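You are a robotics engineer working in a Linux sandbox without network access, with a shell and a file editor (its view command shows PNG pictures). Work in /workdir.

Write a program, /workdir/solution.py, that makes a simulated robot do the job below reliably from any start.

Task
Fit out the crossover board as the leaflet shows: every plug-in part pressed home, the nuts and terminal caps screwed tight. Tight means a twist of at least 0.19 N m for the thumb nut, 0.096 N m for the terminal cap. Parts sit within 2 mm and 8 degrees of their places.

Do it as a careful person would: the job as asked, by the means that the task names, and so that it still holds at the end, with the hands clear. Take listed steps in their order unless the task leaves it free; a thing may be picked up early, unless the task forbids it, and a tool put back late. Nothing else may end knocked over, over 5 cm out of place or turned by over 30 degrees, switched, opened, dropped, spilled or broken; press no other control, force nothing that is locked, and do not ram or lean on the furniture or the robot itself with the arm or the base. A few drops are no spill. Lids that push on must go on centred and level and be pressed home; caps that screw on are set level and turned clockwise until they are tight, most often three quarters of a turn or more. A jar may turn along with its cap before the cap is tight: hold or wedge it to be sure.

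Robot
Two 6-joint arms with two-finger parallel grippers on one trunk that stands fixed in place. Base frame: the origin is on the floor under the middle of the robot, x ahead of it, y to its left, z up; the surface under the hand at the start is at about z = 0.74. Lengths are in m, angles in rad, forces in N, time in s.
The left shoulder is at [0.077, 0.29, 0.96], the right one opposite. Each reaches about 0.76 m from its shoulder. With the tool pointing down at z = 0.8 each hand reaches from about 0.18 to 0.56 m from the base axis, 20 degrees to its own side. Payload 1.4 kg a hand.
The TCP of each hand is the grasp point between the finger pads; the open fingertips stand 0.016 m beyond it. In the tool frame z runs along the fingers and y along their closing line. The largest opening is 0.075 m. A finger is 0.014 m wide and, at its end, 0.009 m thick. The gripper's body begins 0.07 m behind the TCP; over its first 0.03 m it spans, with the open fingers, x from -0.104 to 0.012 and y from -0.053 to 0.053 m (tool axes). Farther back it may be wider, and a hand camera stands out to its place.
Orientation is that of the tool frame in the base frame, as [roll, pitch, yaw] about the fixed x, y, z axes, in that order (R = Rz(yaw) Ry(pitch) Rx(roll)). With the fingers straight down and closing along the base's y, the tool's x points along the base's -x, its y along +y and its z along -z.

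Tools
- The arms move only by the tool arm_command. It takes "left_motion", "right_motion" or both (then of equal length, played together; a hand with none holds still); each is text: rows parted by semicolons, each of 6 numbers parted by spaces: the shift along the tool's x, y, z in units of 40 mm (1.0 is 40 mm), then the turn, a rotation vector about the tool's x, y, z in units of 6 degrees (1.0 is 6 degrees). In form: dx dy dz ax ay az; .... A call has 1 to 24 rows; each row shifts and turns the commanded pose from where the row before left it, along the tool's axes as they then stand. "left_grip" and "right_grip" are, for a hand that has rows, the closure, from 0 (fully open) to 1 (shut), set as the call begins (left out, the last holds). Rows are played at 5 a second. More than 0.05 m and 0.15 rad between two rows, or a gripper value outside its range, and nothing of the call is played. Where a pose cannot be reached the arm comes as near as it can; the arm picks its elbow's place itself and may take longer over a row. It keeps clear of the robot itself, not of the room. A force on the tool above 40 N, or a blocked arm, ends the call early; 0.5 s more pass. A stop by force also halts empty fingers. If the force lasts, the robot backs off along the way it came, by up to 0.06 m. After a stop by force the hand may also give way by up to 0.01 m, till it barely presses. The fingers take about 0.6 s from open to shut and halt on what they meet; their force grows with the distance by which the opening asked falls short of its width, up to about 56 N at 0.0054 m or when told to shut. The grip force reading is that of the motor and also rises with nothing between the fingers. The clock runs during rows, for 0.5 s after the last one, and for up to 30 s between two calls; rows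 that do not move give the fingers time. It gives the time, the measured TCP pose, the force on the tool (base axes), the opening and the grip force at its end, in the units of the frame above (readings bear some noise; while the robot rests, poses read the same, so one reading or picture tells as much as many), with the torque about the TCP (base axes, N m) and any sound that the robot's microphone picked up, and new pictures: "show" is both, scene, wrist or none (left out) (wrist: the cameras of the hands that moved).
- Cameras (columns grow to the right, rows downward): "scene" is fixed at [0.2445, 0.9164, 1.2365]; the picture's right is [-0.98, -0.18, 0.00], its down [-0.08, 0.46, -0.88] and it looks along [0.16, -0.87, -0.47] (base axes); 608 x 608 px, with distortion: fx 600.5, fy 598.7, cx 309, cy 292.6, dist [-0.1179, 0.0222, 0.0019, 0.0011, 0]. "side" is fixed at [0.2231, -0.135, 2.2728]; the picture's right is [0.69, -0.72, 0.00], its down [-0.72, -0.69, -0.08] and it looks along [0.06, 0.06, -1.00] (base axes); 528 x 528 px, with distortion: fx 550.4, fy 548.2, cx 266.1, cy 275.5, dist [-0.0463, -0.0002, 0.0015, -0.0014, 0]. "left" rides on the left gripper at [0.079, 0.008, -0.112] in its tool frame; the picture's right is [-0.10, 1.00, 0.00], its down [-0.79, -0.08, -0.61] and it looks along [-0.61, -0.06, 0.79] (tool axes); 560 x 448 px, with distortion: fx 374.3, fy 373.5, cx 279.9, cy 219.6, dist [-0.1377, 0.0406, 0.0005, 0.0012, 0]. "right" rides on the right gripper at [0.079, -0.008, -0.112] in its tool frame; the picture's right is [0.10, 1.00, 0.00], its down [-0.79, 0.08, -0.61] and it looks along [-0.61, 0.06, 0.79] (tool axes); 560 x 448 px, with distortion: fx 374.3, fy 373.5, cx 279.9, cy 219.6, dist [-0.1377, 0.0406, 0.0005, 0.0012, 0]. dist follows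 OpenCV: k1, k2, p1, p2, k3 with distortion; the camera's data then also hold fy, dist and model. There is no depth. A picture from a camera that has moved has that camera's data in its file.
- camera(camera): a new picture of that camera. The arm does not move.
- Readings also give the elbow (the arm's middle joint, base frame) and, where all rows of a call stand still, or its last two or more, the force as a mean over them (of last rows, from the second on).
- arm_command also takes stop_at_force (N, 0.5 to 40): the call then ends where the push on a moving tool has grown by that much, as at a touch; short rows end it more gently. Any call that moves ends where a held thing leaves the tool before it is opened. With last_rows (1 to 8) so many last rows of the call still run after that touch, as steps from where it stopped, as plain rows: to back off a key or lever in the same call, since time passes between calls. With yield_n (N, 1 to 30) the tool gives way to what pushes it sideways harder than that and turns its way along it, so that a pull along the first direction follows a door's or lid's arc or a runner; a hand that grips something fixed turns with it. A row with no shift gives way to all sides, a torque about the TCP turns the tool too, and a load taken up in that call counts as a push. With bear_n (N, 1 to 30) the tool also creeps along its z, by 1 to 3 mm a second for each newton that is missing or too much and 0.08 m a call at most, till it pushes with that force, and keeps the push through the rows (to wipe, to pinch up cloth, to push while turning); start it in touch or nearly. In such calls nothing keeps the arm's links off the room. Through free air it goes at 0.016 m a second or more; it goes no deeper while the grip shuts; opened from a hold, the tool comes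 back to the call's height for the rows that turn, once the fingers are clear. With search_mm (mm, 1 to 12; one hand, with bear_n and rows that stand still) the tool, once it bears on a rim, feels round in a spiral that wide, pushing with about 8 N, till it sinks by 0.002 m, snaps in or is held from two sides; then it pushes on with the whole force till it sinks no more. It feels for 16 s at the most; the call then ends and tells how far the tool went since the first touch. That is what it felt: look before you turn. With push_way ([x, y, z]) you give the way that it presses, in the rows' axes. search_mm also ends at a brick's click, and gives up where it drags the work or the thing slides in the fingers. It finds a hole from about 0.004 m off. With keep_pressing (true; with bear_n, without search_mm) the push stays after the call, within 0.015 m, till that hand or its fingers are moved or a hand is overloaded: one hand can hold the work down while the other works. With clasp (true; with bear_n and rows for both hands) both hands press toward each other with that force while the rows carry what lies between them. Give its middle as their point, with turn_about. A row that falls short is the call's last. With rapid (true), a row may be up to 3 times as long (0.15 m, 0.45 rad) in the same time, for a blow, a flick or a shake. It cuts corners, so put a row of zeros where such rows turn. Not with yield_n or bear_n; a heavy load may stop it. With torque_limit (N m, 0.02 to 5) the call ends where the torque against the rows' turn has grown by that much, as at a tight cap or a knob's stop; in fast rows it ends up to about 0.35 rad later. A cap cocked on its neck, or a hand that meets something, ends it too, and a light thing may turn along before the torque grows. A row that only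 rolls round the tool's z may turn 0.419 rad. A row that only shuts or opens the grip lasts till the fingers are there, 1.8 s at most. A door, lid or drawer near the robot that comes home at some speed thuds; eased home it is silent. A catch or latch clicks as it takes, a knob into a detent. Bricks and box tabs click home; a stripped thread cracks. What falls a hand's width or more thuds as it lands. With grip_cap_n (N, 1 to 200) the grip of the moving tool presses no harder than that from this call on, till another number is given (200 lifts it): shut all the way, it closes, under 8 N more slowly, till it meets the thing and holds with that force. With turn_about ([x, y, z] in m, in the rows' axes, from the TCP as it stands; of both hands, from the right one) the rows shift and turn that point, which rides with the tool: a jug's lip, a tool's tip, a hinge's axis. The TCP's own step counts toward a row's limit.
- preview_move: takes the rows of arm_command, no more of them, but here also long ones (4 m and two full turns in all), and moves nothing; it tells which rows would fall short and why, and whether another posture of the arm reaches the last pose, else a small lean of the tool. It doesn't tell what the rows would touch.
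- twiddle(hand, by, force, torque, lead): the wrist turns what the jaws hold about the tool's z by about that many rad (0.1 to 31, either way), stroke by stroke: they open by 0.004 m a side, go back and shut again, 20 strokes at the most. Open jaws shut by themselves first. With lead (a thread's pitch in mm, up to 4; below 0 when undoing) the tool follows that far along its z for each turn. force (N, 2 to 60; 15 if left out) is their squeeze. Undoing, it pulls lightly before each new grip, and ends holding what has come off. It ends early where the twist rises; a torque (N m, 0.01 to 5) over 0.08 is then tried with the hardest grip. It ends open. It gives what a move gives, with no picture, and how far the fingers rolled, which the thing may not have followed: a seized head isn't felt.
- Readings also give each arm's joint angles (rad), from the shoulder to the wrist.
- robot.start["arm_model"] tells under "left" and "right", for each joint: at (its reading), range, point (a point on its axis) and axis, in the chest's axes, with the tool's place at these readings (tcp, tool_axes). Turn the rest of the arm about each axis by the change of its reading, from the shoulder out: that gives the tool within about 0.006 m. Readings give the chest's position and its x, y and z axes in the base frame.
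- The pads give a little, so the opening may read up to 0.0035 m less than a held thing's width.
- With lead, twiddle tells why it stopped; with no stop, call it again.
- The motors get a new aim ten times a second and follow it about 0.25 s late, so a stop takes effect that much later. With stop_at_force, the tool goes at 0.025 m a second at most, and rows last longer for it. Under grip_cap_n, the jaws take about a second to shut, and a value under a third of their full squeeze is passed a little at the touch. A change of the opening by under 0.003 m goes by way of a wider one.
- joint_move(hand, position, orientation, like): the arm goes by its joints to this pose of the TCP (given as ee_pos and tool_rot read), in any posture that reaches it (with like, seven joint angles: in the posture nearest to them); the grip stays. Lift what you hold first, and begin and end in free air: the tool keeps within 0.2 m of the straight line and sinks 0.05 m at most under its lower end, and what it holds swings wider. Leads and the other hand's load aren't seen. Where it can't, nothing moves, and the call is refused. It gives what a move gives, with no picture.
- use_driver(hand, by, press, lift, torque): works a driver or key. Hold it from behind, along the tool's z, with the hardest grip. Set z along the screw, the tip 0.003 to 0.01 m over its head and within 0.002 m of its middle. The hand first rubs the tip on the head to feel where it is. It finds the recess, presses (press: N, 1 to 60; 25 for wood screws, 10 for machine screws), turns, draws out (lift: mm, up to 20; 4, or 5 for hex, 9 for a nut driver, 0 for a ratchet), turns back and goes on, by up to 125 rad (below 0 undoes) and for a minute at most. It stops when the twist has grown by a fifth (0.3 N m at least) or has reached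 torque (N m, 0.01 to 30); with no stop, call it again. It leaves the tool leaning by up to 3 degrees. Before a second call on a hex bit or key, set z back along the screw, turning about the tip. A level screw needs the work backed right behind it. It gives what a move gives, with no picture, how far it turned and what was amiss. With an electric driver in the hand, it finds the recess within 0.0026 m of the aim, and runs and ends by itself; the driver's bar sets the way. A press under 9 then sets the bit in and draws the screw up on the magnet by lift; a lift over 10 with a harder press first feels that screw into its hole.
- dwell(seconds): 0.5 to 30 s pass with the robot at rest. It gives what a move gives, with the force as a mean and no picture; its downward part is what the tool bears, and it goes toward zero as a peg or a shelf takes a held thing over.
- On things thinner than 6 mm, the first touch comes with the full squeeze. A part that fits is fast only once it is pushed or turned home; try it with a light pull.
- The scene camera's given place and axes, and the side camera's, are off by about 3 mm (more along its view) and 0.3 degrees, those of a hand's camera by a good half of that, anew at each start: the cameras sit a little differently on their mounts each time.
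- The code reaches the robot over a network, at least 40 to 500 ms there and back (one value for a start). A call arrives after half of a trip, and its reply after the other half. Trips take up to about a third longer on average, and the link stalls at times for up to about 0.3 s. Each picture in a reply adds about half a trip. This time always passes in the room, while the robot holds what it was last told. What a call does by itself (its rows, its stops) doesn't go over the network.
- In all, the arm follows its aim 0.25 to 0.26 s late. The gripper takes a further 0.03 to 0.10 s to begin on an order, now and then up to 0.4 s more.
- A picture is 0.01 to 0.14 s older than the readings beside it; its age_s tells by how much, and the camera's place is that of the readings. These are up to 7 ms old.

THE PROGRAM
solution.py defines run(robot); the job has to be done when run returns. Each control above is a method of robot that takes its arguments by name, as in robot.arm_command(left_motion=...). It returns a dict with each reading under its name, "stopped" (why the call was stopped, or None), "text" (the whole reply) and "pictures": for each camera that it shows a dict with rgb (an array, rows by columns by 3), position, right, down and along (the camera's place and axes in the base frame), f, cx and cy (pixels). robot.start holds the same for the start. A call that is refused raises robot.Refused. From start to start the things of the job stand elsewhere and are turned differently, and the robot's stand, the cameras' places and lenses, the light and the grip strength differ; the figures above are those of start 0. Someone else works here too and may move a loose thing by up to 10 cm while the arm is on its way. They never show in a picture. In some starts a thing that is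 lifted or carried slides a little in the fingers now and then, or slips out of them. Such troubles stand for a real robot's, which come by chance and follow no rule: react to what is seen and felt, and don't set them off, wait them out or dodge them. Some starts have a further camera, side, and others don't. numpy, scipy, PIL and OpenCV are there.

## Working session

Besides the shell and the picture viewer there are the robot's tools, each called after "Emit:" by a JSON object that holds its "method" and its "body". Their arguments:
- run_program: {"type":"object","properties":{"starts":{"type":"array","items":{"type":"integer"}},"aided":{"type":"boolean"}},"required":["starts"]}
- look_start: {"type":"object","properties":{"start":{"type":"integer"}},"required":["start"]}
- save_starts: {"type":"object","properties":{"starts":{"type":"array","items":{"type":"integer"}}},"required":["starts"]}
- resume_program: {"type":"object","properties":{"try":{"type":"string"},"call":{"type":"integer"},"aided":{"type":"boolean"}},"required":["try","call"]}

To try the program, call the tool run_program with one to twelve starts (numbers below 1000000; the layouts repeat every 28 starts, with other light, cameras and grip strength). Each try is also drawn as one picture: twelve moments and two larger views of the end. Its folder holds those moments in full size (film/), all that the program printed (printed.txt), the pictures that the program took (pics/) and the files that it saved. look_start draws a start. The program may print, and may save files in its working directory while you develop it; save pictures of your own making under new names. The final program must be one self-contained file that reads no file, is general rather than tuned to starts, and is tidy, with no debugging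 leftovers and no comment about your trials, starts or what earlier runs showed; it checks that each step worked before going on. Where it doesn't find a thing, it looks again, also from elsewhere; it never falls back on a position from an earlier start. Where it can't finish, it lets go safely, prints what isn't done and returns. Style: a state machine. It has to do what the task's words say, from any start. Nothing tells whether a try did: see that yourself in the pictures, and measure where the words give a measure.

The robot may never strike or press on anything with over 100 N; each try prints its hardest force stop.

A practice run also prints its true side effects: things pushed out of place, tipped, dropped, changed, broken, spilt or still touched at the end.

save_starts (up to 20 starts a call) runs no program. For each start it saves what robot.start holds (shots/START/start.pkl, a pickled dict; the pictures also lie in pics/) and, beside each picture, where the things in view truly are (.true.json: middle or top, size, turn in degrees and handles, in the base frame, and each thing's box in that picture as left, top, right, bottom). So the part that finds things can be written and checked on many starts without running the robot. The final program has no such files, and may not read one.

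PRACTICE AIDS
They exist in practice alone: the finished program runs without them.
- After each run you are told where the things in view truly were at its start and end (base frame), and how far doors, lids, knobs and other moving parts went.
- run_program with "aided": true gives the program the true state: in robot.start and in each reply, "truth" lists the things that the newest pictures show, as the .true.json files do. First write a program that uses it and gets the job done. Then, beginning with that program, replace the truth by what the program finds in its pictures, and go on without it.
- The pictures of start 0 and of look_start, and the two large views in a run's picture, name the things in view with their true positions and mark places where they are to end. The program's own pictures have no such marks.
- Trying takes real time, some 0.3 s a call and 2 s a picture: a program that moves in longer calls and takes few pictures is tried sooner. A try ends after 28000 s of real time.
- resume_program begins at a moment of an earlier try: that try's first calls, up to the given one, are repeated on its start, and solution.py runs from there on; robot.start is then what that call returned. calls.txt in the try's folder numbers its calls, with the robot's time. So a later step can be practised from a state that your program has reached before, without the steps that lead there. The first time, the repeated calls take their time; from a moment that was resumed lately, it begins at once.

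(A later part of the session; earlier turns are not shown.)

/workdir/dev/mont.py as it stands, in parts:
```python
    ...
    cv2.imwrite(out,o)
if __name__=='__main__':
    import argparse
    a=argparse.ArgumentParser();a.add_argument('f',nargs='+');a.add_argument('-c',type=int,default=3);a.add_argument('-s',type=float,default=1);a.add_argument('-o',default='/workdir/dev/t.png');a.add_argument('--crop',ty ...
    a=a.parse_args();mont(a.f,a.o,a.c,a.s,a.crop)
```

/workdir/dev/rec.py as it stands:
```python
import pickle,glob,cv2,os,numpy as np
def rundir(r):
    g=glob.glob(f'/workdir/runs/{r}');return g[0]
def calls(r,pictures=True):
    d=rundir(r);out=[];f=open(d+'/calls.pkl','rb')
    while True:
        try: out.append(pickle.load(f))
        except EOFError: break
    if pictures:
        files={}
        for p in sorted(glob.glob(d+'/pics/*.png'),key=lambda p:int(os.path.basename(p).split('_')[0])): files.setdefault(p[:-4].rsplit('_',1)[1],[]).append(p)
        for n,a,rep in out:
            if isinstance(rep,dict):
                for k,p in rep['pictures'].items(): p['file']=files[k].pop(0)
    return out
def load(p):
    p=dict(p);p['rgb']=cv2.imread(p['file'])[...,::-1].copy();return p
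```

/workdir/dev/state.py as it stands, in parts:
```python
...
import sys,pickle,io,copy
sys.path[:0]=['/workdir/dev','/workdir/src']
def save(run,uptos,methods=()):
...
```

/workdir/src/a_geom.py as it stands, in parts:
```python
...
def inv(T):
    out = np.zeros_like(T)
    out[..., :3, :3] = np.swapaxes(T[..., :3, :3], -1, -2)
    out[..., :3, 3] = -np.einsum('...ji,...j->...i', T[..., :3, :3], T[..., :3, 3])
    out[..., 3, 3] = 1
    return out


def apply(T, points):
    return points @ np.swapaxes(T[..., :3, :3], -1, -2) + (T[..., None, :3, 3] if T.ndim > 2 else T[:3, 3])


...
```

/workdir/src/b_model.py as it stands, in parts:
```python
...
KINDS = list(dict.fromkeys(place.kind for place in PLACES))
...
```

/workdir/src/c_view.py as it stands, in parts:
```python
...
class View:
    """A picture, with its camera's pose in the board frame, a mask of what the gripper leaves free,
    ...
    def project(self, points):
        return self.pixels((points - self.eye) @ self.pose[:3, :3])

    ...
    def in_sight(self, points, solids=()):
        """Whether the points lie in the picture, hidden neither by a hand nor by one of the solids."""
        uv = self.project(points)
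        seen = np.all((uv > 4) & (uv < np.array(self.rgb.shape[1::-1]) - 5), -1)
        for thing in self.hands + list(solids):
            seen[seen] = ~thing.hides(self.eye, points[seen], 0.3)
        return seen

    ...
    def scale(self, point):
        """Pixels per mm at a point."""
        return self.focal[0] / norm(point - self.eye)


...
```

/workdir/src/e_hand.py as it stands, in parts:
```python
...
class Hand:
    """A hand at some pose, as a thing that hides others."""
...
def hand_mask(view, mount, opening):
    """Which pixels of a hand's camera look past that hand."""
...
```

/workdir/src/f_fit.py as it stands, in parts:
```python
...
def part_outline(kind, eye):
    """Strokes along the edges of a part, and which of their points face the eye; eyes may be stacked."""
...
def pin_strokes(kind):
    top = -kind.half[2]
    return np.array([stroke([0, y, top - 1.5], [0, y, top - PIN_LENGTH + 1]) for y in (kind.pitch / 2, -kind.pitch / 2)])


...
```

Emit:
{"method": "run_program", "body": {"starts": [26,23,3,2,14,5], "aided": true}}

```text
start 26: the program ran to its end; ended at 561 s after 217 calls; force stops 0; side effects: none; picture: runs/027_start26/film.png
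truly, at the start (base frame, m): large coil middle [0.29, -0.313, 0.753], turned 80.0 degrees; medium coil middle [0.304, -0.501, 0.751], turned -96.0 degrees; small coil middle [0.385, -0.378, 0.749], turned -74.0 degrees; film capacitor middle [0.421, 0.492, 0.748], turned -7.0 degrees; box capacitor middle [0.483, 0.157, 0.746], turned 165.0 degrees; film capacitor middle [0.257, 0.514, 0.748], turned -172.0 degrees; can capacitor middle [0.358, 0.174, 0.751], turned -34.0 degrees; cement resistor middle [0.479, 0.307, 0.746], turned -4.0 degrees; power resistor middle [0.242, 0.172, 0.746], turned 53.0 degrees; cement resistor middle [0.232, 0.26, 0.746], turned 82.0 degrees; tweeter fuse middle [0.475, 0.208, 0.745], turned 86.0 degrees; link plug middle [0.429, 0.294, 0.746], turned -42.0 degrees; load plug middle [0.248, 0.338, 0.749], turned -135.0 degrees; thumb nut middle [0.321, -0.382, 0.746], turned -103.0 degrees; thumb nut middle [0.47, -0.136, 0.746], turned 173.0 degrees; thumb nut middle [0.451, -0.44, 0.746], turned -58.0 degrees
truly, at the end (base frame, m): large coil middle [0.405, 0.074, 0.769], turned 21.0 degrees; medium coil middle [0.405, -0.01, 0.767], turned 169.0 degrees; small coil middle [0.405, -0.086, 0.765], turned -42.0 degrees; film capacitor middle [0.421, 0.492, 0.748], turned -7.0 degrees; box capacitor middle [0.483, 0.157, 0.746], turned 165.0 degrees; film capacitor middle [0.257, 0.514, 0.748], turned -172.0 degrees; can capacitor middle [0.341, -0.067, 0.778], turned 90.0 degrees; cement resistor middle [0.479, 0.307, 0.746], turned -4.0 degrees; power resistor middle [0.242, 0.172, 0.746], turned 53.0 degrees; cement resistor middle [0.232, 0.26, 0.746], turned 82.0 degrees; tweeter fuse middle [0.475, 0.208, 0.745],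 turned 86.0 degrees; link plug middle [0.429, 0.294, 0.746], turned -42.0 degrees; load plug middle [0.248, 0.338, 0.749], turned -135.0 degrees; thumb nut middle [0.405, 0.075, 0.788], turned 18.0 degrees; thumb nut middle [0.47, -0.136, 0.746], turned 173.0 degrees; thumb nut middle [0.451, -0.44, 0.746], turned -58.0 degrees
FIT: the can capacitor does not go in

start 23: the program ran to its end; ended at 845 s after 318 calls; force stops 0; side effects: none; picture: runs/027_start23/film.png
truly, at the start (base frame, m): large coil middle [0.463, -0.243, 0.753], turned -3.0 degrees; medium coil middle [0.355, -0.341, 0.751], turned -110.0 degrees; small coil middle [0.222, 0.164, 0.749], turned -2.0 degrees; film capacitor middle [0.445, 0.424, 0.748], turned 54.0 degrees; box capacitor middle [0.215, 0.045, 0.746], turned 170.0 degrees; film capacitor middle [0.289, 0.242, 0.752], turned 178.0 degrees; can capacitor middle [0.397, 0.534, 0.751], turned 29.0 degrees; cement resistor middle [0.249, 0.241, 0.746], turned -162.0 degrees; power resistor middle [0.359, 0.331, 0.746], turned 171.0 degrees; cement resistor middle [0.377, 0.579, 0.746], turned 32.0 degrees; tweeter fuse middle [0.245, 0.436, 0.745], turned -83.0 degrees; link plug middle [0.338, 0.408, 0.746], turned 28.0 degrees; load plug middle [0.256, 0.315, 0.749], turned 139.0 degrees; thumb nut middle [0.549, -0.293, 0.746], turned -156.0 degrees; thumb nut middle [0.255, -0.36, 0.746], turned -52.0 degrees; thumb nut middle [0.226, -0.281, 0.746], turned -119.0 degrees
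truly, at the end (base frame, m): large coil middle [0.405, 0.176, 0.769], turned 80.0 degrees; medium coil middle [0.404, 0.09, 0.767], turned 104.0 degrees; small coil middle [0.405, 0.015, 0.765], turned -138.0 degrees; film capacitor middle [0.445, 0.424, 0.748], turned 54.0 degrees; box capacitor middle [0.215, 0.045, 0.746], turned 170.0 degrees; film capacitor middle [0.289, 0.242, 0.752], turned 178.0 degrees; can capacitor middle [0.34, 0.035, 0.778], turned -90.0 degrees; cement resistor middle [0.249, 0.241, 0.746], turned -162.0 degrees; power resistor middle [0.359, 0.331, 0.746], turned 171.0 degrees; cement resistor middle [0.377, 0.579, 0.746], turned 32.0 degrees; tweeter fuse middle [0.245, 0.436, 0.745], turned -83.0 degrees; link plug middle [0.338, 0.408, 0.746], turned 28.0 degrees; load plug middle [0.256, 0.315, 0.749], turned 139.0 degrees; thumb nut middle [0.405, 0.175, 0.788], turned -76.0 degrees; thumb nut middle [0.255, -0.36, 0.746], turned -52.0 degrees; thumb nut middle [0.226, -0.281, 0.746], turned -119.0 degrees
FIT: a move was stopped in row 10 (right hand): the held thing left the tool; the commanded pose is now the measured one
DECIDE: the fingers have missed the can capacitor
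DECIDE: the fingers have missed the can capacitor
FIT: the can capacitor does not go in

start 3: the program ran to its end; ended at 725 s after 292 calls; force stops 0; side effects: none; picture: runs/027_start3/film.png
truly, at the start (base frame, m): large coil middle [0.64, -0.314, 0.753], turned 80.0 degrees; medium coil middle [0.544, -0.162, 0.751], turned 134.0 degrees; small coil middle [0.44, -0.32, 0.749], turned 53.0 degrees; film capacitor middle [0.513, 0.195, 0.748], turned -33.0 degrees; box capacitor middle [0.278, -0.05, 0.746], turned 92.0 degrees; film capacitor middle [0.341, 0.517, 0.748], turned 28.0 degrees; can capacitor middle [0.299, 0.28, 0.751], turned 27.0 degrees; cement resistor middle [0.591, 0.22, 0.746], turned -61.0 degrees; power resistor middle [0.557, 0.418, 0.746], turned 30.0 degrees; cement resistor middle [0.405, 0.17, 0.746], turned -21.0 degrees; tweeter fuse middle [0.295, 0.366, 0.745], turned -21.0 degrees; link plug middle [0.514, 0.318, 0.746], turned -35.0 degrees; load plug middle [0.273, 0.049, 0.749], turned -173.0 degrees; thumb nut middle [0.539, -0.014, 0.746], turned -122.0 degrees; thumb nut middle [0.446, -0.224, 0.746], turned 32.0 degrees; thumb nut middle [0.374, -0.271, 0.746], turned 76.0 degrees
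truly, at the end (base frame, m): large coil middle [0.454, 0.075, 0.769], turned -3.0 degrees; medium coil middle [0.454, -0.01, 0.767], turned -37.0 degrees; small coil middle [0.455, -0.084, 0.765], turned -112.0 degrees; film capacitor middle [0.513, 0.195, 0.748], turned -33.0 degrees; box capacitor middle [0.278, -0.05, 0.746], turned 92.0 degrees; film capacitor middle [0.341, 0.517, 0.748], turned 28.0 degrees; can capacitor middle [0.39, -0.065, 0.777], turned 90.0 degrees; cement resistor middle [0.591, 0.22, 0.746], turned -61.0 degrees; power resistor middle [0.557, 0.418, 0.746], turned 30.0 degrees; cement resistor middle [0.405, 0.17, 0.746], turned -21.0 degrees; tweeter fuse middle [0.295, 0.366, 0.745], turned -21.0 degrees; link plug middle [0.514, 0.318, 0.746], turned -35.0 degrees; load plug middle [0.273, 0.049, 0.749], turned -173.0 degrees; thumb nut middle [0.539, -0.014, 0.746], turned -122.0 degrees; thumb nut middle [0.371, -0.228, 0.746], turned 34.0 degrees; thumb nut middle [0.455, 0.075, 0.788], turned 165.0 degrees
PICK: the fingers have met something
FIT: the can capacitor does not go in

start 2: the program ran to its end; ended at 597 s after 243 calls; force stops 0; side effects: none; picture: runs/027_start2/film.png
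truly, at the start (base frame, m): large coil middle [0.409, -0.268, 0.753], turned 164.0 degrees; medium coil middle [0.572, -0.288, 0.751], turned 22.0 degrees; small coil middle [0.502, -0.419, 0.749], turned -24.0 degrees; film capacitor middle [0.627, -0.078, 0.748], turned 13.0 degrees; box capacitor middle [0.395, 0.359, 0.746], turned 70.0 degrees; film capacitor middle [0.4, 0.501, 0.748], turned -164.0 degrees; can capacitor middle [0.608, 0.274, 0.751], turned -3.0 degrees; cement resistor middle [0.392, 0.298, 0.746], turned 131.0 degrees; power resistor middle [0.674, 0.361, 0.746], turned 142.0 degrees; cement resistor middle [0.499, 0.457, 0.746], turned 48.0 degrees; tweeter fuse middle [0.639, 0.185, 0.745], turned 25.0 degrees; link plug middle [0.501, 0.175, 0.746], turned 48.0 degrees; load plug middle [0.36, 0.121, 0.749], turned -84.0 degrees; thumb nut middle [0.456, -0.353, 0.746], turned -61.0 degrees; thumb nut middle [0.386, -0.506, 0.746], turned 79.0 degrees; thumb nut middle [0.577, -0.204, 0.746], turned 79.0 degrees
truly, at the end (base frame, m): large coil middle [0.555, 0.075, 0.769], turned 141.0 degrees; medium coil middle [0.555, -0.011, 0.767], turned 38.0 degrees; small coil middle [0.555, -0.086, 0.765], turned 171.0 degrees; film capacitor middle [0.627, -0.078, 0.748], turned 13.0 degrees; box capacitor middle [0.395, 0.359, 0.746], turned 70.0 degrees; film capacitor middle [0.4, 0.501, 0.748], turned -164.0 degrees; can capacitor middle [0.49, -0.066, 0.777], turned -90.0 degrees; cement resistor middle [0.392, 0.298, 0.746], turned 131.0 degrees; power resistor middle [0.674, 0.361, 0.746], turned 142.0 degrees; cement resistor middle [0.499, 0.457, 0.746], turned 48.0 degrees; tweeter fuse middle [0.639, 0.185, 0.745],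 turned 25.0 degrees; link plug middle [0.501, 0.175, 0.746], turned 48.0 degrees; load plug middle [0.36, 0.121, 0.749], turned -84.0 degrees; thumb nut middle [0.555, 0.075, 0.788], turned -65.0 degrees; thumb nut middle [0.386, -0.506, 0.746], turned 79.0 degrees; thumb nut middle [0.577, -0.204, 0.746], turned 79.0 degrees

start 14: the program ran to its end; ended at 609 s after 239 calls; force stops 0; side effects: none; picture: runs/027_start14/film.png
truly, at the start (base frame, m): large coil middle [0.336, -0.48, 0.753], turned -47.0 degrees; medium coil middle [0.424, -0.32, 0.751], turned -133.0 degrees; small coil middle [0.32, -0.183, 0.749], turned 164.0 degrees; film capacitor middle [0.44, 0.318, 0.748], turned -160.0 degrees; box capacitor middle [0.219, -0.02, 0.746], turned 52.0 degrees; film capacitor middle [0.252, 0.41, 0.748], turned 73.0 degrees; can capacitor middle [0.525, 0.297, 0.751], turned 124.0 degrees; cement resistor middle [0.442, 0.425, 0.746], turned -11.0 degrees; power resistor middle [0.23, 0.36, 0.746], turned -175.0 degrees; cement resistor middle [0.271, 0.495, 0.746], turned -153.0 degrees; tweeter fuse middle [0.459, 0.207, 0.745], turned -119.0 degrees; link plug middle [0.512, 0.044, 0.746], turned -171.0 degrees; load plug middle [0.25, 0.272, 0.749], turned -44.0 degrees; thumb nut middle [0.396, -0.241, 0.746], turned -5.0 degrees; thumb nut middle [0.287, -0.312, 0.746], turned 84.0 degrees; thumb nut middle [0.233, -0.094, 0.746], turned -32.0 degrees
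truly, at the end (base frame, m): large coil middle [0.404, 0.125, 0.769], turned 73.0 degrees; medium coil middle [0.404, 0.04, 0.767], turned -101.0 degrees; small coil middle [0.405, -0.036, 0.765], turned 134.0 degrees; film capacitor middle [0.44, 0.318, 0.748], turned -160.0 degrees; box capacitor middle [0.219, -0.02, 0.746], turned 52.0 degrees; film capacitor middle [0.252, 0.41, 0.748], turned 73.0 degrees; can capacitor middle [0.34, -0.015, 0.777], turned 90.0 degrees; cement resistor middle [0.442, 0.425, 0.746], turned -11.0 degrees; power resistor middle [0.23, 0.36, 0.746], turned -175.0 degrees; cement resistor middle [0.271, 0.495, 0.746], turned -153.0 degrees; tweeter fuse middle [0.459, 0.207, 0.745], turned -119.0 degrees; link plug middle [0.512, 0.044, 0.746], turned -171.0 degrees; load plug middle [0.25, 0.272, 0.749], turned -44.0 degrees; thumb nut middle [0.405, 0.125, 0.788], turned 125.0 degrees; thumb nut middle [0.287, -0.312, 0.746], turned 84.0 degrees; thumb nut middle [0.233, -0.094, 0.746], turned -32.0 degrees

start 5: the program ran to its end; ended at 844 s after 311 calls; force stops 0; side effects: none; picture: runs/027_start5/film.png
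truly, at the start (base frame, m): large coil middle [0.424, -0.6, 0.753], turned -139.0 degrees; medium coil middle [0.428, -0.453, 0.751], turned -34.0 degrees; small coil middle [0.51, -0.399, 0.749], turned 171.0 degrees; film capacitor middle [0.584, -0.056, 0.748], turned 174.0 degrees; box capacitor middle [0.618, 0.024, 0.746], turned 59.0 degrees; film capacitor middle [0.537, 0.096, 0.748], turned 2.0 degrees; can capacitor middle [0.582, 0.339, 0.751], turned 40.0 degrees; cement resistor middle [0.517, 0.427, 0.746], turned -165.0 degrees; power resistor middle [0.338, 0.203, 0.746], turned 49.0 degrees; cement resistor middle [0.367, 0.095, 0.75], turned 3.0 degrees; tweeter fuse middle [0.593, 0.195, 0.745], turned 179.0 degrees; link plug middle [0.341, 0.302, 0.746], turned 136.0 degrees; load plug middle [0.325, -0.034, 0.749], turned 85.0 degrees; thumb nut middle [0.362, -0.359, 0.746], turned 75.0 degrees; thumb nut middle [0.498, -0.297, 0.746], turned -4.0 degrees; thumb nut middle [0.588, -0.265, 0.746], turned -127.0 degrees
truly, at the end (base frame, m): large coil middle [0.505, 0.025, 0.769], turned -42.0 degrees; medium coil middle [0.506, -0.061, 0.767], turned -168.0 degrees; small coil middle [0.504, -0.135, 0.765], turned 11.0 degrees; film capacitor middle [0.584, -0.056, 0.748], turned 174.0 degrees; box capacitor middle [0.618, 0.024, 0.746], turned 59.0 degrees; film capacitor middle [0.537, 0.096, 0.748], turned 2.0 degrees; can capacitor middle [0.439, -0.116, 0.778], turned 90.0 degrees; cement resistor middle [0.517, 0.427, 0.746], turned -165.0 degrees; power resistor middle [0.338, 0.203, 0.746], turned 49.0 degrees; cement resistor middle [0.367, 0.095, 0.75], turned 3.0 degrees; tweeter fuse middle [0.593, 0.195, 0.745],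 turned 179.0 degrees; link plug middle [0.341, 0.302, 0.746], turned 136.0 degrees; load plug middle [0.325, -0.034, 0.749], turned 85.0 degrees; thumb nut middle [0.505, 0.025, 0.788], turned -167.0 degrees; thumb nut middle [0.498, -0.297, 0.746], turned -4.0 degrees; thumb nut middle [0.588, -0.265, 0.746], turned -127.0 degrees
FIT: the can capacitor does not go in
FIT: the can capacitor does not go in
```

```bash
cd /workdir; for s in 26 3; do echo "=== $s"; awk '/LOCATE can/{f=1} f' runs/027_start$s/log.txt | grep -v 'refit\|measure\|DECIDE' | cut -c1-140; done
```

```text
=== 26
#158 t442 cpu13 LOCATE can capacitor
    anchor #158 left [0.0, -7.0, -2.0, 1.0, -2.0, -5.0]
#162 t450 cpu14 PICK 
    pick left closing [-0.47, 0.88, -0.0] z [-0.88, -0.47, 0.06] at [12.2, 6.4, 8.2] down -1.0
    took #172 left [22.0, 22.0] 20.3
      hold TRUE [0.1, -4.2, 1.0] yaw -2 tilt 90 vs 95
#173 t470 cpu17 EXAMINE 
      hold TRUE [0.7, -2.4, 0.5] yaw 1 tilt 126 vs 131
      hold TRUE [-1.3, -3.7, 2.0] yaw 6 tilt 139 vs 143
      hold TRUE [-6.4, -6.5, 1.4] yaw 6 tilt 162 vs 164
    examined [-1.7, -0.4, -0.5, 0.8, 1.0, 173.7]
    pass closing [-0.87, -0.5, 0.0] z [0.0, 0.0, -1.0] at [0.0, 0.0, 21.3]
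      hold TRUE [-1.8, -4.3, 2.3] yaw -1 tilt 63 vs 68
    took #190 right [22.0, 22.0] 19.9
      hold TRUE [1.7, -5.7, 0.6] yaw -11 tilt 64 vs 62
#192 t504 cpu19 FIT 
      hold TRUE [-3.9, -0.7, 1.1] yaw -1 tilt 14 vs 4
    hover right learned True trim [-0.3, 0.2, -0.0, -0.0, 0.1, 0.1] tool z [-0.13, 0.17, -0.98]
    touch #196 aim [0.0, 0.0, 0.0] got [0.6, -2.7, -0.1] z 6.1 TRUE [-3.4, -1.4, 1.4] yaw -2 tilt 17 vs 0
    touch #197 aim [-0.2, 1.5, 1.7] got [-1.8, -2.4, 1.9] z 1.0 TRUE [-3.9, -0.7, 1.5] yaw -2 tilt 17 vs 1
!!! FIT: the can capacitor does not go in
#197 t518 cpu19 RECOVER 
#199 t521 cpu19 EXAMINE 
      hold TRUE [-0.4, -6.0, -1.5] yaw -0 tilt 38 vs 50
      hold TRUE [-2.1, -5.8, 0.0] yaw -10 tilt 56 vs 58
      hold TRUE [-2.9, -6.5, 1.3] yaw -8 tilt 59 vs 60
    examined [-2.9, 4.9, -1.5, 10.9, -11.6, 177.5]
#206 t534 cpu20 FIT 
      hold TRUE [-0.9, -6.1, 3.6] yaw 1 tilt 7 vs 1
    hover right learned True trim [-0.4, 0.3, -0.1, -0.0, 0.0, 0.0] tool z [-0.07, 0.06, -1.0]
    touch #209 aim [0.0, 0.0, 0.0] got [-0.1, 3.5, -0.4] z 3.8 TRUE [-0.9, -6.3, 3.6] yaw 1 tilt 6 vs 0
    touch #210 aim [0.1, -2.0, -0.5] got [0.2, 1.8, -0.9] z 4.0 TRUE [-0.6, -6.1, 3.3] yaw 0 tilt 6 vs 0
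    #212 ['heard: snap'] 
      press True [0.3, -0.2, -0.8] z -3.7 TRUE [-0.5, -6.1, 4.1] yaw 0 tilt 7 vs 1
    release right off [0.0, 0.0, -3.4] tool x [0.54, -0.84, -0.1] z [-0.06, 0.07, -1.0]
    seen can ca True 1 0.6 0.47 [-0.3, -0.1, -2.3] h 0.0 TRUE [-0.8, -5.9, 0.4] yaw -0 tilt 5 vs 0
#216 t556 cpu20 REVIEW 
#216 t556 cpu20 FINISH 
end 217 560.9 20.102478539 341 MB
=== 3
#189 t508 cpu16 LOCATE can capacitor
    anchor #189 left [2.0, -9.0, -10.0, 9.0, 2.0, -2.0]
#193 t517 cpu17 PICK 
    pick left closing [0.64, 0.77, 0.0] z [0.76, -0.64, 0.09] at [-9.8, 8.2, -7.1] down -1.0
    took #201 left [22.0, 22.0] 20.2
      hold TRUE [15.9, -4.7, -0.7] yaw 1 tilt 90 vs 93
#202 t531 cpu18 EXAMINE 
      hold TRUE [9.7, -5.7, 0.2] yaw 16 tilt 123 vs 125
    short #206 right 8.0 [4.0, -4.0, 1.0, -7.0, 7.0, 3.0]
      hold TRUE [12.9, -7.9, 0.9] yaw 23 tilt 133 vs 136
    short #208 right 6.6 [0.0, -22.0, -3.0, 19.0, 9.0, -5.0]
      hold TRUE [10.0, -7.3, -0.0] yaw 23 tilt 147 vs 150
    examined [0.4, -0.3, 0.3, 0.7, -0.7, 139.6]
    pass closing [-0.0, -1.0, 0.0] z [0.0, 0.0, -1.0] at [0.0, 0.0, 21.3]
      hold TRUE [8.6, -5.2, -1.1] yaw 7 tilt 50 vs 53
    took #222 right [22.0, 22.0] 19.9
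      hold TRUE [9.0, -8.1, 0.2] yaw 8 tilt 50 vs 53
#224 t572 cpu19 FIT 
    short #225 right 7.2 [4.0, 3.0, -16.0, 15.0, 3.0, 2.0]
      hold TRUE [8.4, -5.8, 1.7] yaw 12 tilt 3 vs 4
    hover right learned True trim [0.0, 0.3, -0.3, 0.0, 0.1, 0.0] tool z [0.0, 0.0, -1.0]
    touch #227 aim [0.0, 0.0, 0.0] got [1.6, 2.0, -0.1] z 4.5 TRUE [8.7, -6.0, 1.8] yaw 11 tilt 6 vs 0
    touch #228 aim [-1.0, -1.0, -2.3] got [-0.2, 0.9, -2.2] z 3.7 TRUE [7.9, -6.2, 1.5] yaw 11 tilt 7 vs 0
      press False [1.1, -0.3, -2.3] z 3.1 TRUE [9.3, -7.4, 2.1] yaw 11 tilt 7 vs 0
    touch #231 aim [-0.6, -2.0, -1.6] got [0.6, 0.2, -1.4] z 4.0 TRUE [8.8, -6.9, 1.3] yaw 11 tilt 7 vs 0
      press False [0.3, 1.2, -1.7] z 3.3 TRUE [8.5, -5.9, 1.9] yaw 12 tilt 8 vs 0
    touch #234 aim [-1.6, -2.5, 1.8] got [-0.7, -0.7, 1.9] z 4.4 TRUE [8.5, -6.7, 1.8] yaw 11 tilt 6 vs 0
      press False [-0.9, -0.3, 2.0] z 3.9 TRUE [8.3, -6.4, 1.4] yaw 11 tilt 6 vs 0
    touch #237 aim [-0.8, -2.4, -1.7] got [0.7, -0.4, -1.7] z 3.8 TRUE [8.8, -6.4, 1.4] yaw 11 tilt 8 vs 0
      press False [1.7, -0.7, -2.8] z 3.2 TRUE [8.9, -6.7, 2.1] yaw 11 tilt 8 vs 0
    touch #240 aim [-2.0, -2.0, -0.9] got [1.8, -1.3, -1.6] z 4.2 TRUE [10.0, -7.3, 2.0] yaw 11 tilt 7 vs 1
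      press False [1.5, -0.5, -2.7] z 3.3 TRUE [9.7, -6.6, 2.0] yaw 11 tilt 7 vs 0
    touch #243 aim [-3.8, -1.3, 1.1] got [1.3, -0.6, 0.1] z 3.8 TRUE [9.5, -6.6, 1.4] yaw 11 tilt 7 vs 1
      press False [1.2, -0.3, -1.3] z 3.8 TRUE [9.5, -6.4, 1.5] yaw 11 tilt 7 vs 1
    touch #246 aim [-5.1, -1.0, 1.4] got [0.6, 0.2, 0.5] z 4.2 TRUE [8.9, -5.9, 2.0] yaw 10 tilt 6 vs 1
      press False [1.3, 0.0, -0.7] z 4.0 TRUE [9.6, -6.0, 2.2] yaw 11 tilt 7 vs 1
    touch #249 aim [-5.3, -1.1, 1.5] got [0.4, 0.6, 0.3] z 5.0 TRUE [8.6, -5.4, 1.3] yaw 11 tilt 6 vs 1
      press False [0.3, 1.1, -0.6] z 4.6 TRUE [8.6, -4.9, 1.7] yaw 11 tilt 6 vs 1
    touch #252 aim [-5.3, -1.3, 1.7] got [-4.7, 0.3, 2.1] z 4.0 TRUE [8.4, -5.8, 2.3] yaw 11 tilt 9 vs 0
    touch #253 aim [-3.6, -1.5, 1.0] got [-3.1, 0.8, 0.9] z 4.2 TRUE [9.1, -6.3, 2.1] yaw 11 tilt 8 vs 0
      press False [-3.5, 1.4, 0.8] z 3.9 TRUE [8.7, -5.7, 2.3] yaw 11 tilt 9 vs 0
    touch #256 aim [-2.7, -1.9, 0.9] got [-1.0, 0.2, 0.9] z 3.9 TRUE [9.2, -6.9, 2.4] yaw 11 tilt 8 vs 0
      press False [-0.5, -0.3, 1.2] z 3.8 TRUE [9.7, -7.3, 1.5] yaw 11 tilt 8 vs 0
    touch #259 aim [-2.0, -3.6, -2.5] got [-2.0, -2.8, -2.6] z 4.2 TRUE [9.2, -6.9, 2.0] yaw 11 tilt 7 vs 0
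      press False [-2.6, -1.9, -2.7] z 4.4 TRUE [8.7, -6.0, 1.9] yaw 11 tilt 7 vs 0
    touch #262 aim [-1.2, -3.0, -2.5] got [-1.5, -1.5, -2.4] z 3.9 TRUE [8.7, -6.6, 1.3] yaw 10 tilt 7 vs 0
      press False [-1.4, -1.3, -2.2] z 3.7 TRUE [8.8, -6.4, 1.6] yaw 11 tilt 7 vs 0
!!! FIT: the can capacitor does not go in
#264 t667 cpu20 RECOVER 
#266 t670 cpu20 EXAMINE 
      hold TRUE [9.1, -8.9, 1.7] yaw 8 tilt 42 vs 50
    short #269 right 6.5 [4.0, -7.0, -8.0, 3.0, -8.0, 3.0]
      hold TRUE [8.5, -10.2, 2.0] yaw 13 tilt 45 vs 48
    examined [-1.0, -0.6, -1.7, -0.1, -0.6, 16.5]
#270 t677 cpu21 FIT 
    short #271 right 6.1 [7.0, -16.0, -5.0, 16.0, 9.0, 3.0]
      hold TRUE [6.8, -5.2, 3.2] yaw -6 tilt 6 vs 1
    hover right learned True trim [0.1, -0.3, -0.1, -0.0, 0.0, -0.0] tool z [0.08, -0.02, -1.0]
    touch #273 aim [0.0, 0.0, 0.0] got [0.2, 0.1, 0.4] z 3.0 TRUE [8.3, -5.9, 3.4] yaw -5 tilt 7 vs 0
      press False [-0.0, 0.9, 2.0] z 1.1 TRUE [7.2, -5.1, 3.2] yaw -6 tilt 7 vs 0
    touch #276 aim [-0.2, -0.1, -1.6] got [-0.6, 1.1, -2.0] z 1.8 TRUE [7.6, -6.0, 3.5] yaw -6 tilt 7 vs 0
      press False [-0.2, 1.4, -0.7] z 1.1 TRUE [8.0, -5.8, 4.2] yaw -5 tilt 7 vs 0
    touch #279 aim [0.2, -1.2, 1.2] got [-0.2, 1.2, 1.4] z 2.2 TRUE [8.0, -5.9, 3.1] yaw -5 tilt 7 vs 0
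      press False [-0.3, 1.2, 2.5] z 1.3 TRUE [6.8, -4.9, 3.0] yaw -6 tilt 7 vs 0
    touch #282 aim [0.4, -2.0, 1.1] got [0.1, 0.4, 0.9] z 3.1 TRUE [7.3, -5.7, 3.2] yaw -6 tilt 7 vs 0
      press False [-0.3, 1.0, 2.3] z 0.8 TRUE [6.9, -5.1, 3.5] yaw -5 tilt 8 vs 0
    touch #285 aim [-0.5, -2.6, 1.5] got [-0.2, -0.4, 1.5] z 3.1 TRUE [8.0, -5.5, 3.2] yaw -5 tilt 7 vs 0
    #287 ['heard: snap'] 
      press True [-0.5, 0.3, 3.7] z -5.3 TRUE [7.6, -5.8, 3.7] yaw -6 tilt 7 vs 0
    release right off [0.4, 0.1, -4.9] tool x [-0.97, 0.22, -0.08] z [0.08, -0.0, -1.0]
    seen can ca True 1 0.7 0.42 [-0.1, 0.2, -0.1] h 0.0 TRUE [10.2, -6.1, -1.7] yaw -1 tilt 1 vs 0
#291 t722 cpu21 REVIEW 
#291 t722 cpu21 FINISH 
end 292 725.3 21.133949377 341 MB
```

```bash
cd /workdir/dev; cat mont.py; cat > hold.py <<'EOF'
import sys;sys.path[:0]=['/workdir/dev','/workdir/src']
from rec import calls,load
from n_main import *
import pickle
np.set_printoptions(precision=1,suppress=True,linewidth=200)
NAMED={k.name:k for k in KINDS}
def holds(run,kinds=None):
    C=calls(run);C=[c for c in C if isinstance(c[2],dict)];f=open(f'/workdir/runs/{run}/holds.pkl','rb');out=[]
    while True:
        try: h=pickle.load(f)
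        except EOFError: break
        h['kind']=NAMED[h['kind']];h['run']=run
        if kinds and h['kind'] not in kinds: continue
        h['pic']=C[h['seq'][0]][2]['pictures'][h['seq'][1]];out.append(h)
    return out,C
def view_of(h):
    v=View(load(h['pic']),h['view']);v.free=hand_mask(v,h['mount'],h['opening']+2);v.hands=[Hand(*x) for x in h['hands']];return v
def crop(v,c,kind=None,poses=(),half=36,n=300):
    s=v.scale(c);uv=v.project(c);k=n/(2*half*s)
    M=np.array([[k,0,n/2-k*uv[0]],[0,k,n/2-k*uv[1]]]);im=cv2.warpAffine(v.rgb,M,(n,n),flags=cv2.INTER_CUBIC)[...,::-1].copy()
    for pose,col in zip(poses,((255,0,255),(0,255,0),(0,255,255))):
        st,seen=part_outline(kind,apply(inv(pose),v.eye));pts=apply(pose,st);seen=seen.copy();seen[seen]=v.in_sight(pts[seen],())
        P=list(pts[seen][::2])+(list(apply(pose,pin_strokes(kind).reshape(-1,3))[::2]) if kind.pitch else [])
        for p in v.project(np.array(P))*k+M[:,2]: cv2.circle(im,tuple(p.round().astype(int)),1,col,-1)
    return im
def sheet(ims,name,cols=4):
    ims=ims+[0*ims[0]]*(-len(ims)%cols)
    cv2.imwrite(name,np.vstack([np.hstack(ims[i:i+cols]) for i in range(0,len(ims),cols)]))
if __name__=='__main__':
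    ims=[]
    for run in sys.argv[2:]:
        for h in holds(run,[k for k in KINDS if sys.argv[1] in k.name])[0]:
            v=view_of(h);P=h['tool']@h['post'];im=crop(v,P[:3,3],h['kind'],[P]);cv2.putText(im,f"{run[9:]} #{h['n']} {h['support']:.2f}",(3,14),0,0.5,(0,255,255),1);ims.append(im)
    sheet(ims[:20],'/workdir/dev/t.png',5)
EOF
python hold.py can 027_start26 027_start3
```

```text
import sys,cv2,numpy as np
def mont(files,out,cols=3,scale=1.0,crop=None):
    ims=[]
    for f in files:
        im=cv2.imread(f) if isinstance(f,str) else f
        if crop: im=im[crop[1]:crop[3],crop[0]:crop[2]]
        if scale!=1: im=cv2.resize(im,None,fx=scale,fy=scale,interpolation=cv2.INTER_CUBIC if scale>1 else cv2.INTER_AREA)
        im=im.copy()
        if isinstance(f,str): cv2.putText(im,f.split('/')[-1][:-4],(3,14),0,0.5,(0,255,255),1)
        ims.append(im)
    h=max(i.shape[0] for i in ims);w=max(i.shape[1] for i in ims)
    rows=(len(ims)+cols-1)//cols
    o=np.zeros((rows*h,min(cols,len(ims))*w,3),np.uint8)
    for k,i in enumerate(ims): o[k//cols*h:k//cols*h+i.shape[0],k%cols*w:k%cols*w+i.shape[1]]=i
    cv2.imwrite(out,o)
if __name__=='__main__':
    import argparse
    a=argparse.ArgumentParser();a.add_argument('f',nargs='+');a.add_argument('-c',type=int,default=3);a.add_argument('-s',type=float,default=1);a.add_argument('-o',default='/workdir/dev/t.png');a.add_argument('--crop',type=int,nargs=4)
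    a=a.parse_args();mont(a.f,a.o,a.c,a.s,a.crop)
```

View /workdir/dev/t.png

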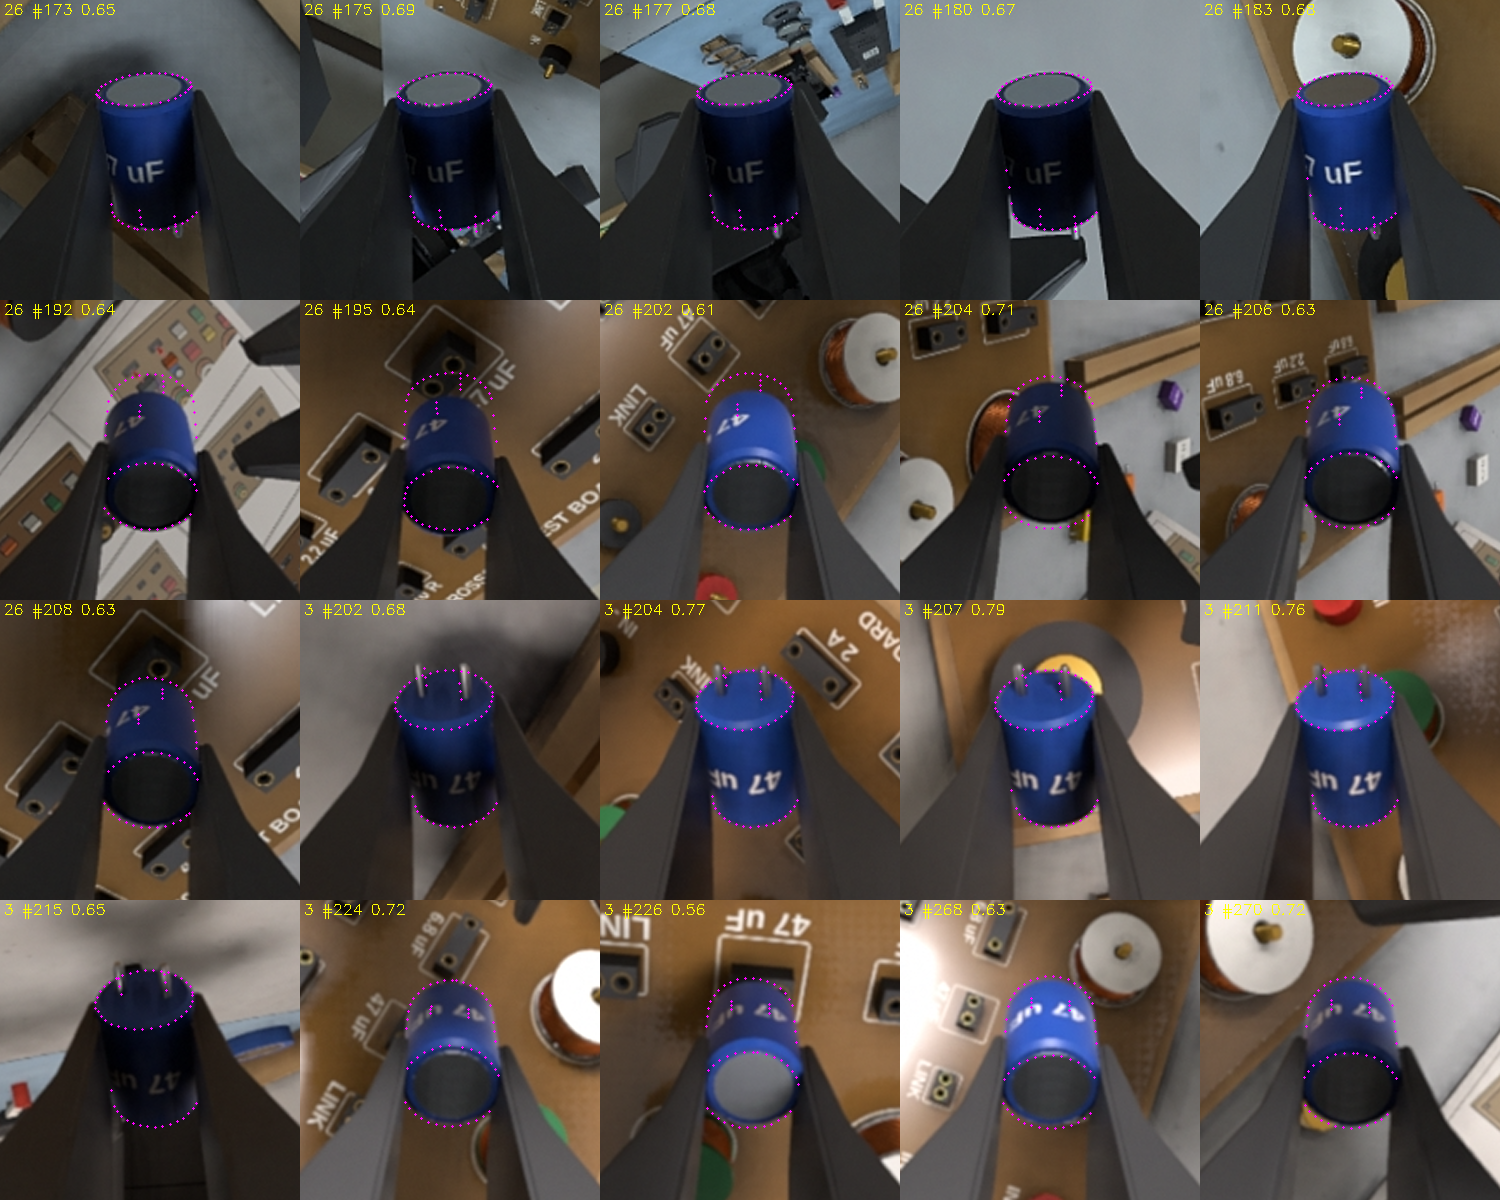

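```bash
cd /workdir; ls; ls src dev; wc -l src/*
```

```text
dev
pics
runs
shots
solution.py
src
start0
dev:
aid.py
ba1.py
base0.py
base1.py
build.py
cam.py
cl.py
data.py
ed.py
exp1.py
exp10.py
exp11.py
exp12.py
exp2.py
exp3.py
exp4.py
exp5.py
exp6.py
exp7.py
exp8.py
exp9.py
fake.py
harness.py
hold.py
kcal.py
kcal2.py
kcal3.py
kin0.py
lag.py
masks.pkl
meas.py
meas2.py
mont.py
mos.py
only.py
rec.py
replay.py
sdata.py
seq.py
sheet.py
sheet_a.png
sheet_b.png
sheet_c.png
state.py
stats.py
t.png
t1.png
t1.py
t10.py
t11.py
t12.py
t13.py
t14.py
t15.py
t16.py
t17.py
t18.py
t19.py
t2.pkl
t2.png
t2.py
t20.py
t21.py
t22.py
t23.py
t24.py
t3.png
t3.py
t30.py
t31.py
t32.py
t33.py
t34.py
t35.py
t36.py
t37.py
t38.py
t39.py
t4.py
t40.py
t41.py
t42.py
t43.py
t44.py
t45.py
t46.py
t5.py
t50.py
t51.py
t52.py
t53.py
t54.py
t55.py
t56.py
t57.py
t58.py
t59.py
t6.py
t60.py
t7.py
t8.py
t9.py
t_track.py
trace.py
vdata.py

src:
a_geom.py
b_model.py
c_view.py
d_calib.py
e_hand.py
f_fit.py
f_paint.py
g_space.py
h_rig.py
i_move.py
j_grasp.py
k_see.py
l_work.py
m_fit.py
n_main.py
   135 src/a_geom.py
   136 src/b_model.py
   280 src/c_view.py
    98 src/d_calib.py
    86 src/e_hand.py
   217 src/f_fit.py
    86 src/f_paint.py
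    70 src/g_space.py
   252 src/h_rig.py
   197 src/i_move.py
   356 src/j_grasp.py
   254 src/k_see.py
   173 src/l_work.py
   162 src/m_fit.py
   209 src/n_main.py
  2711 total
```

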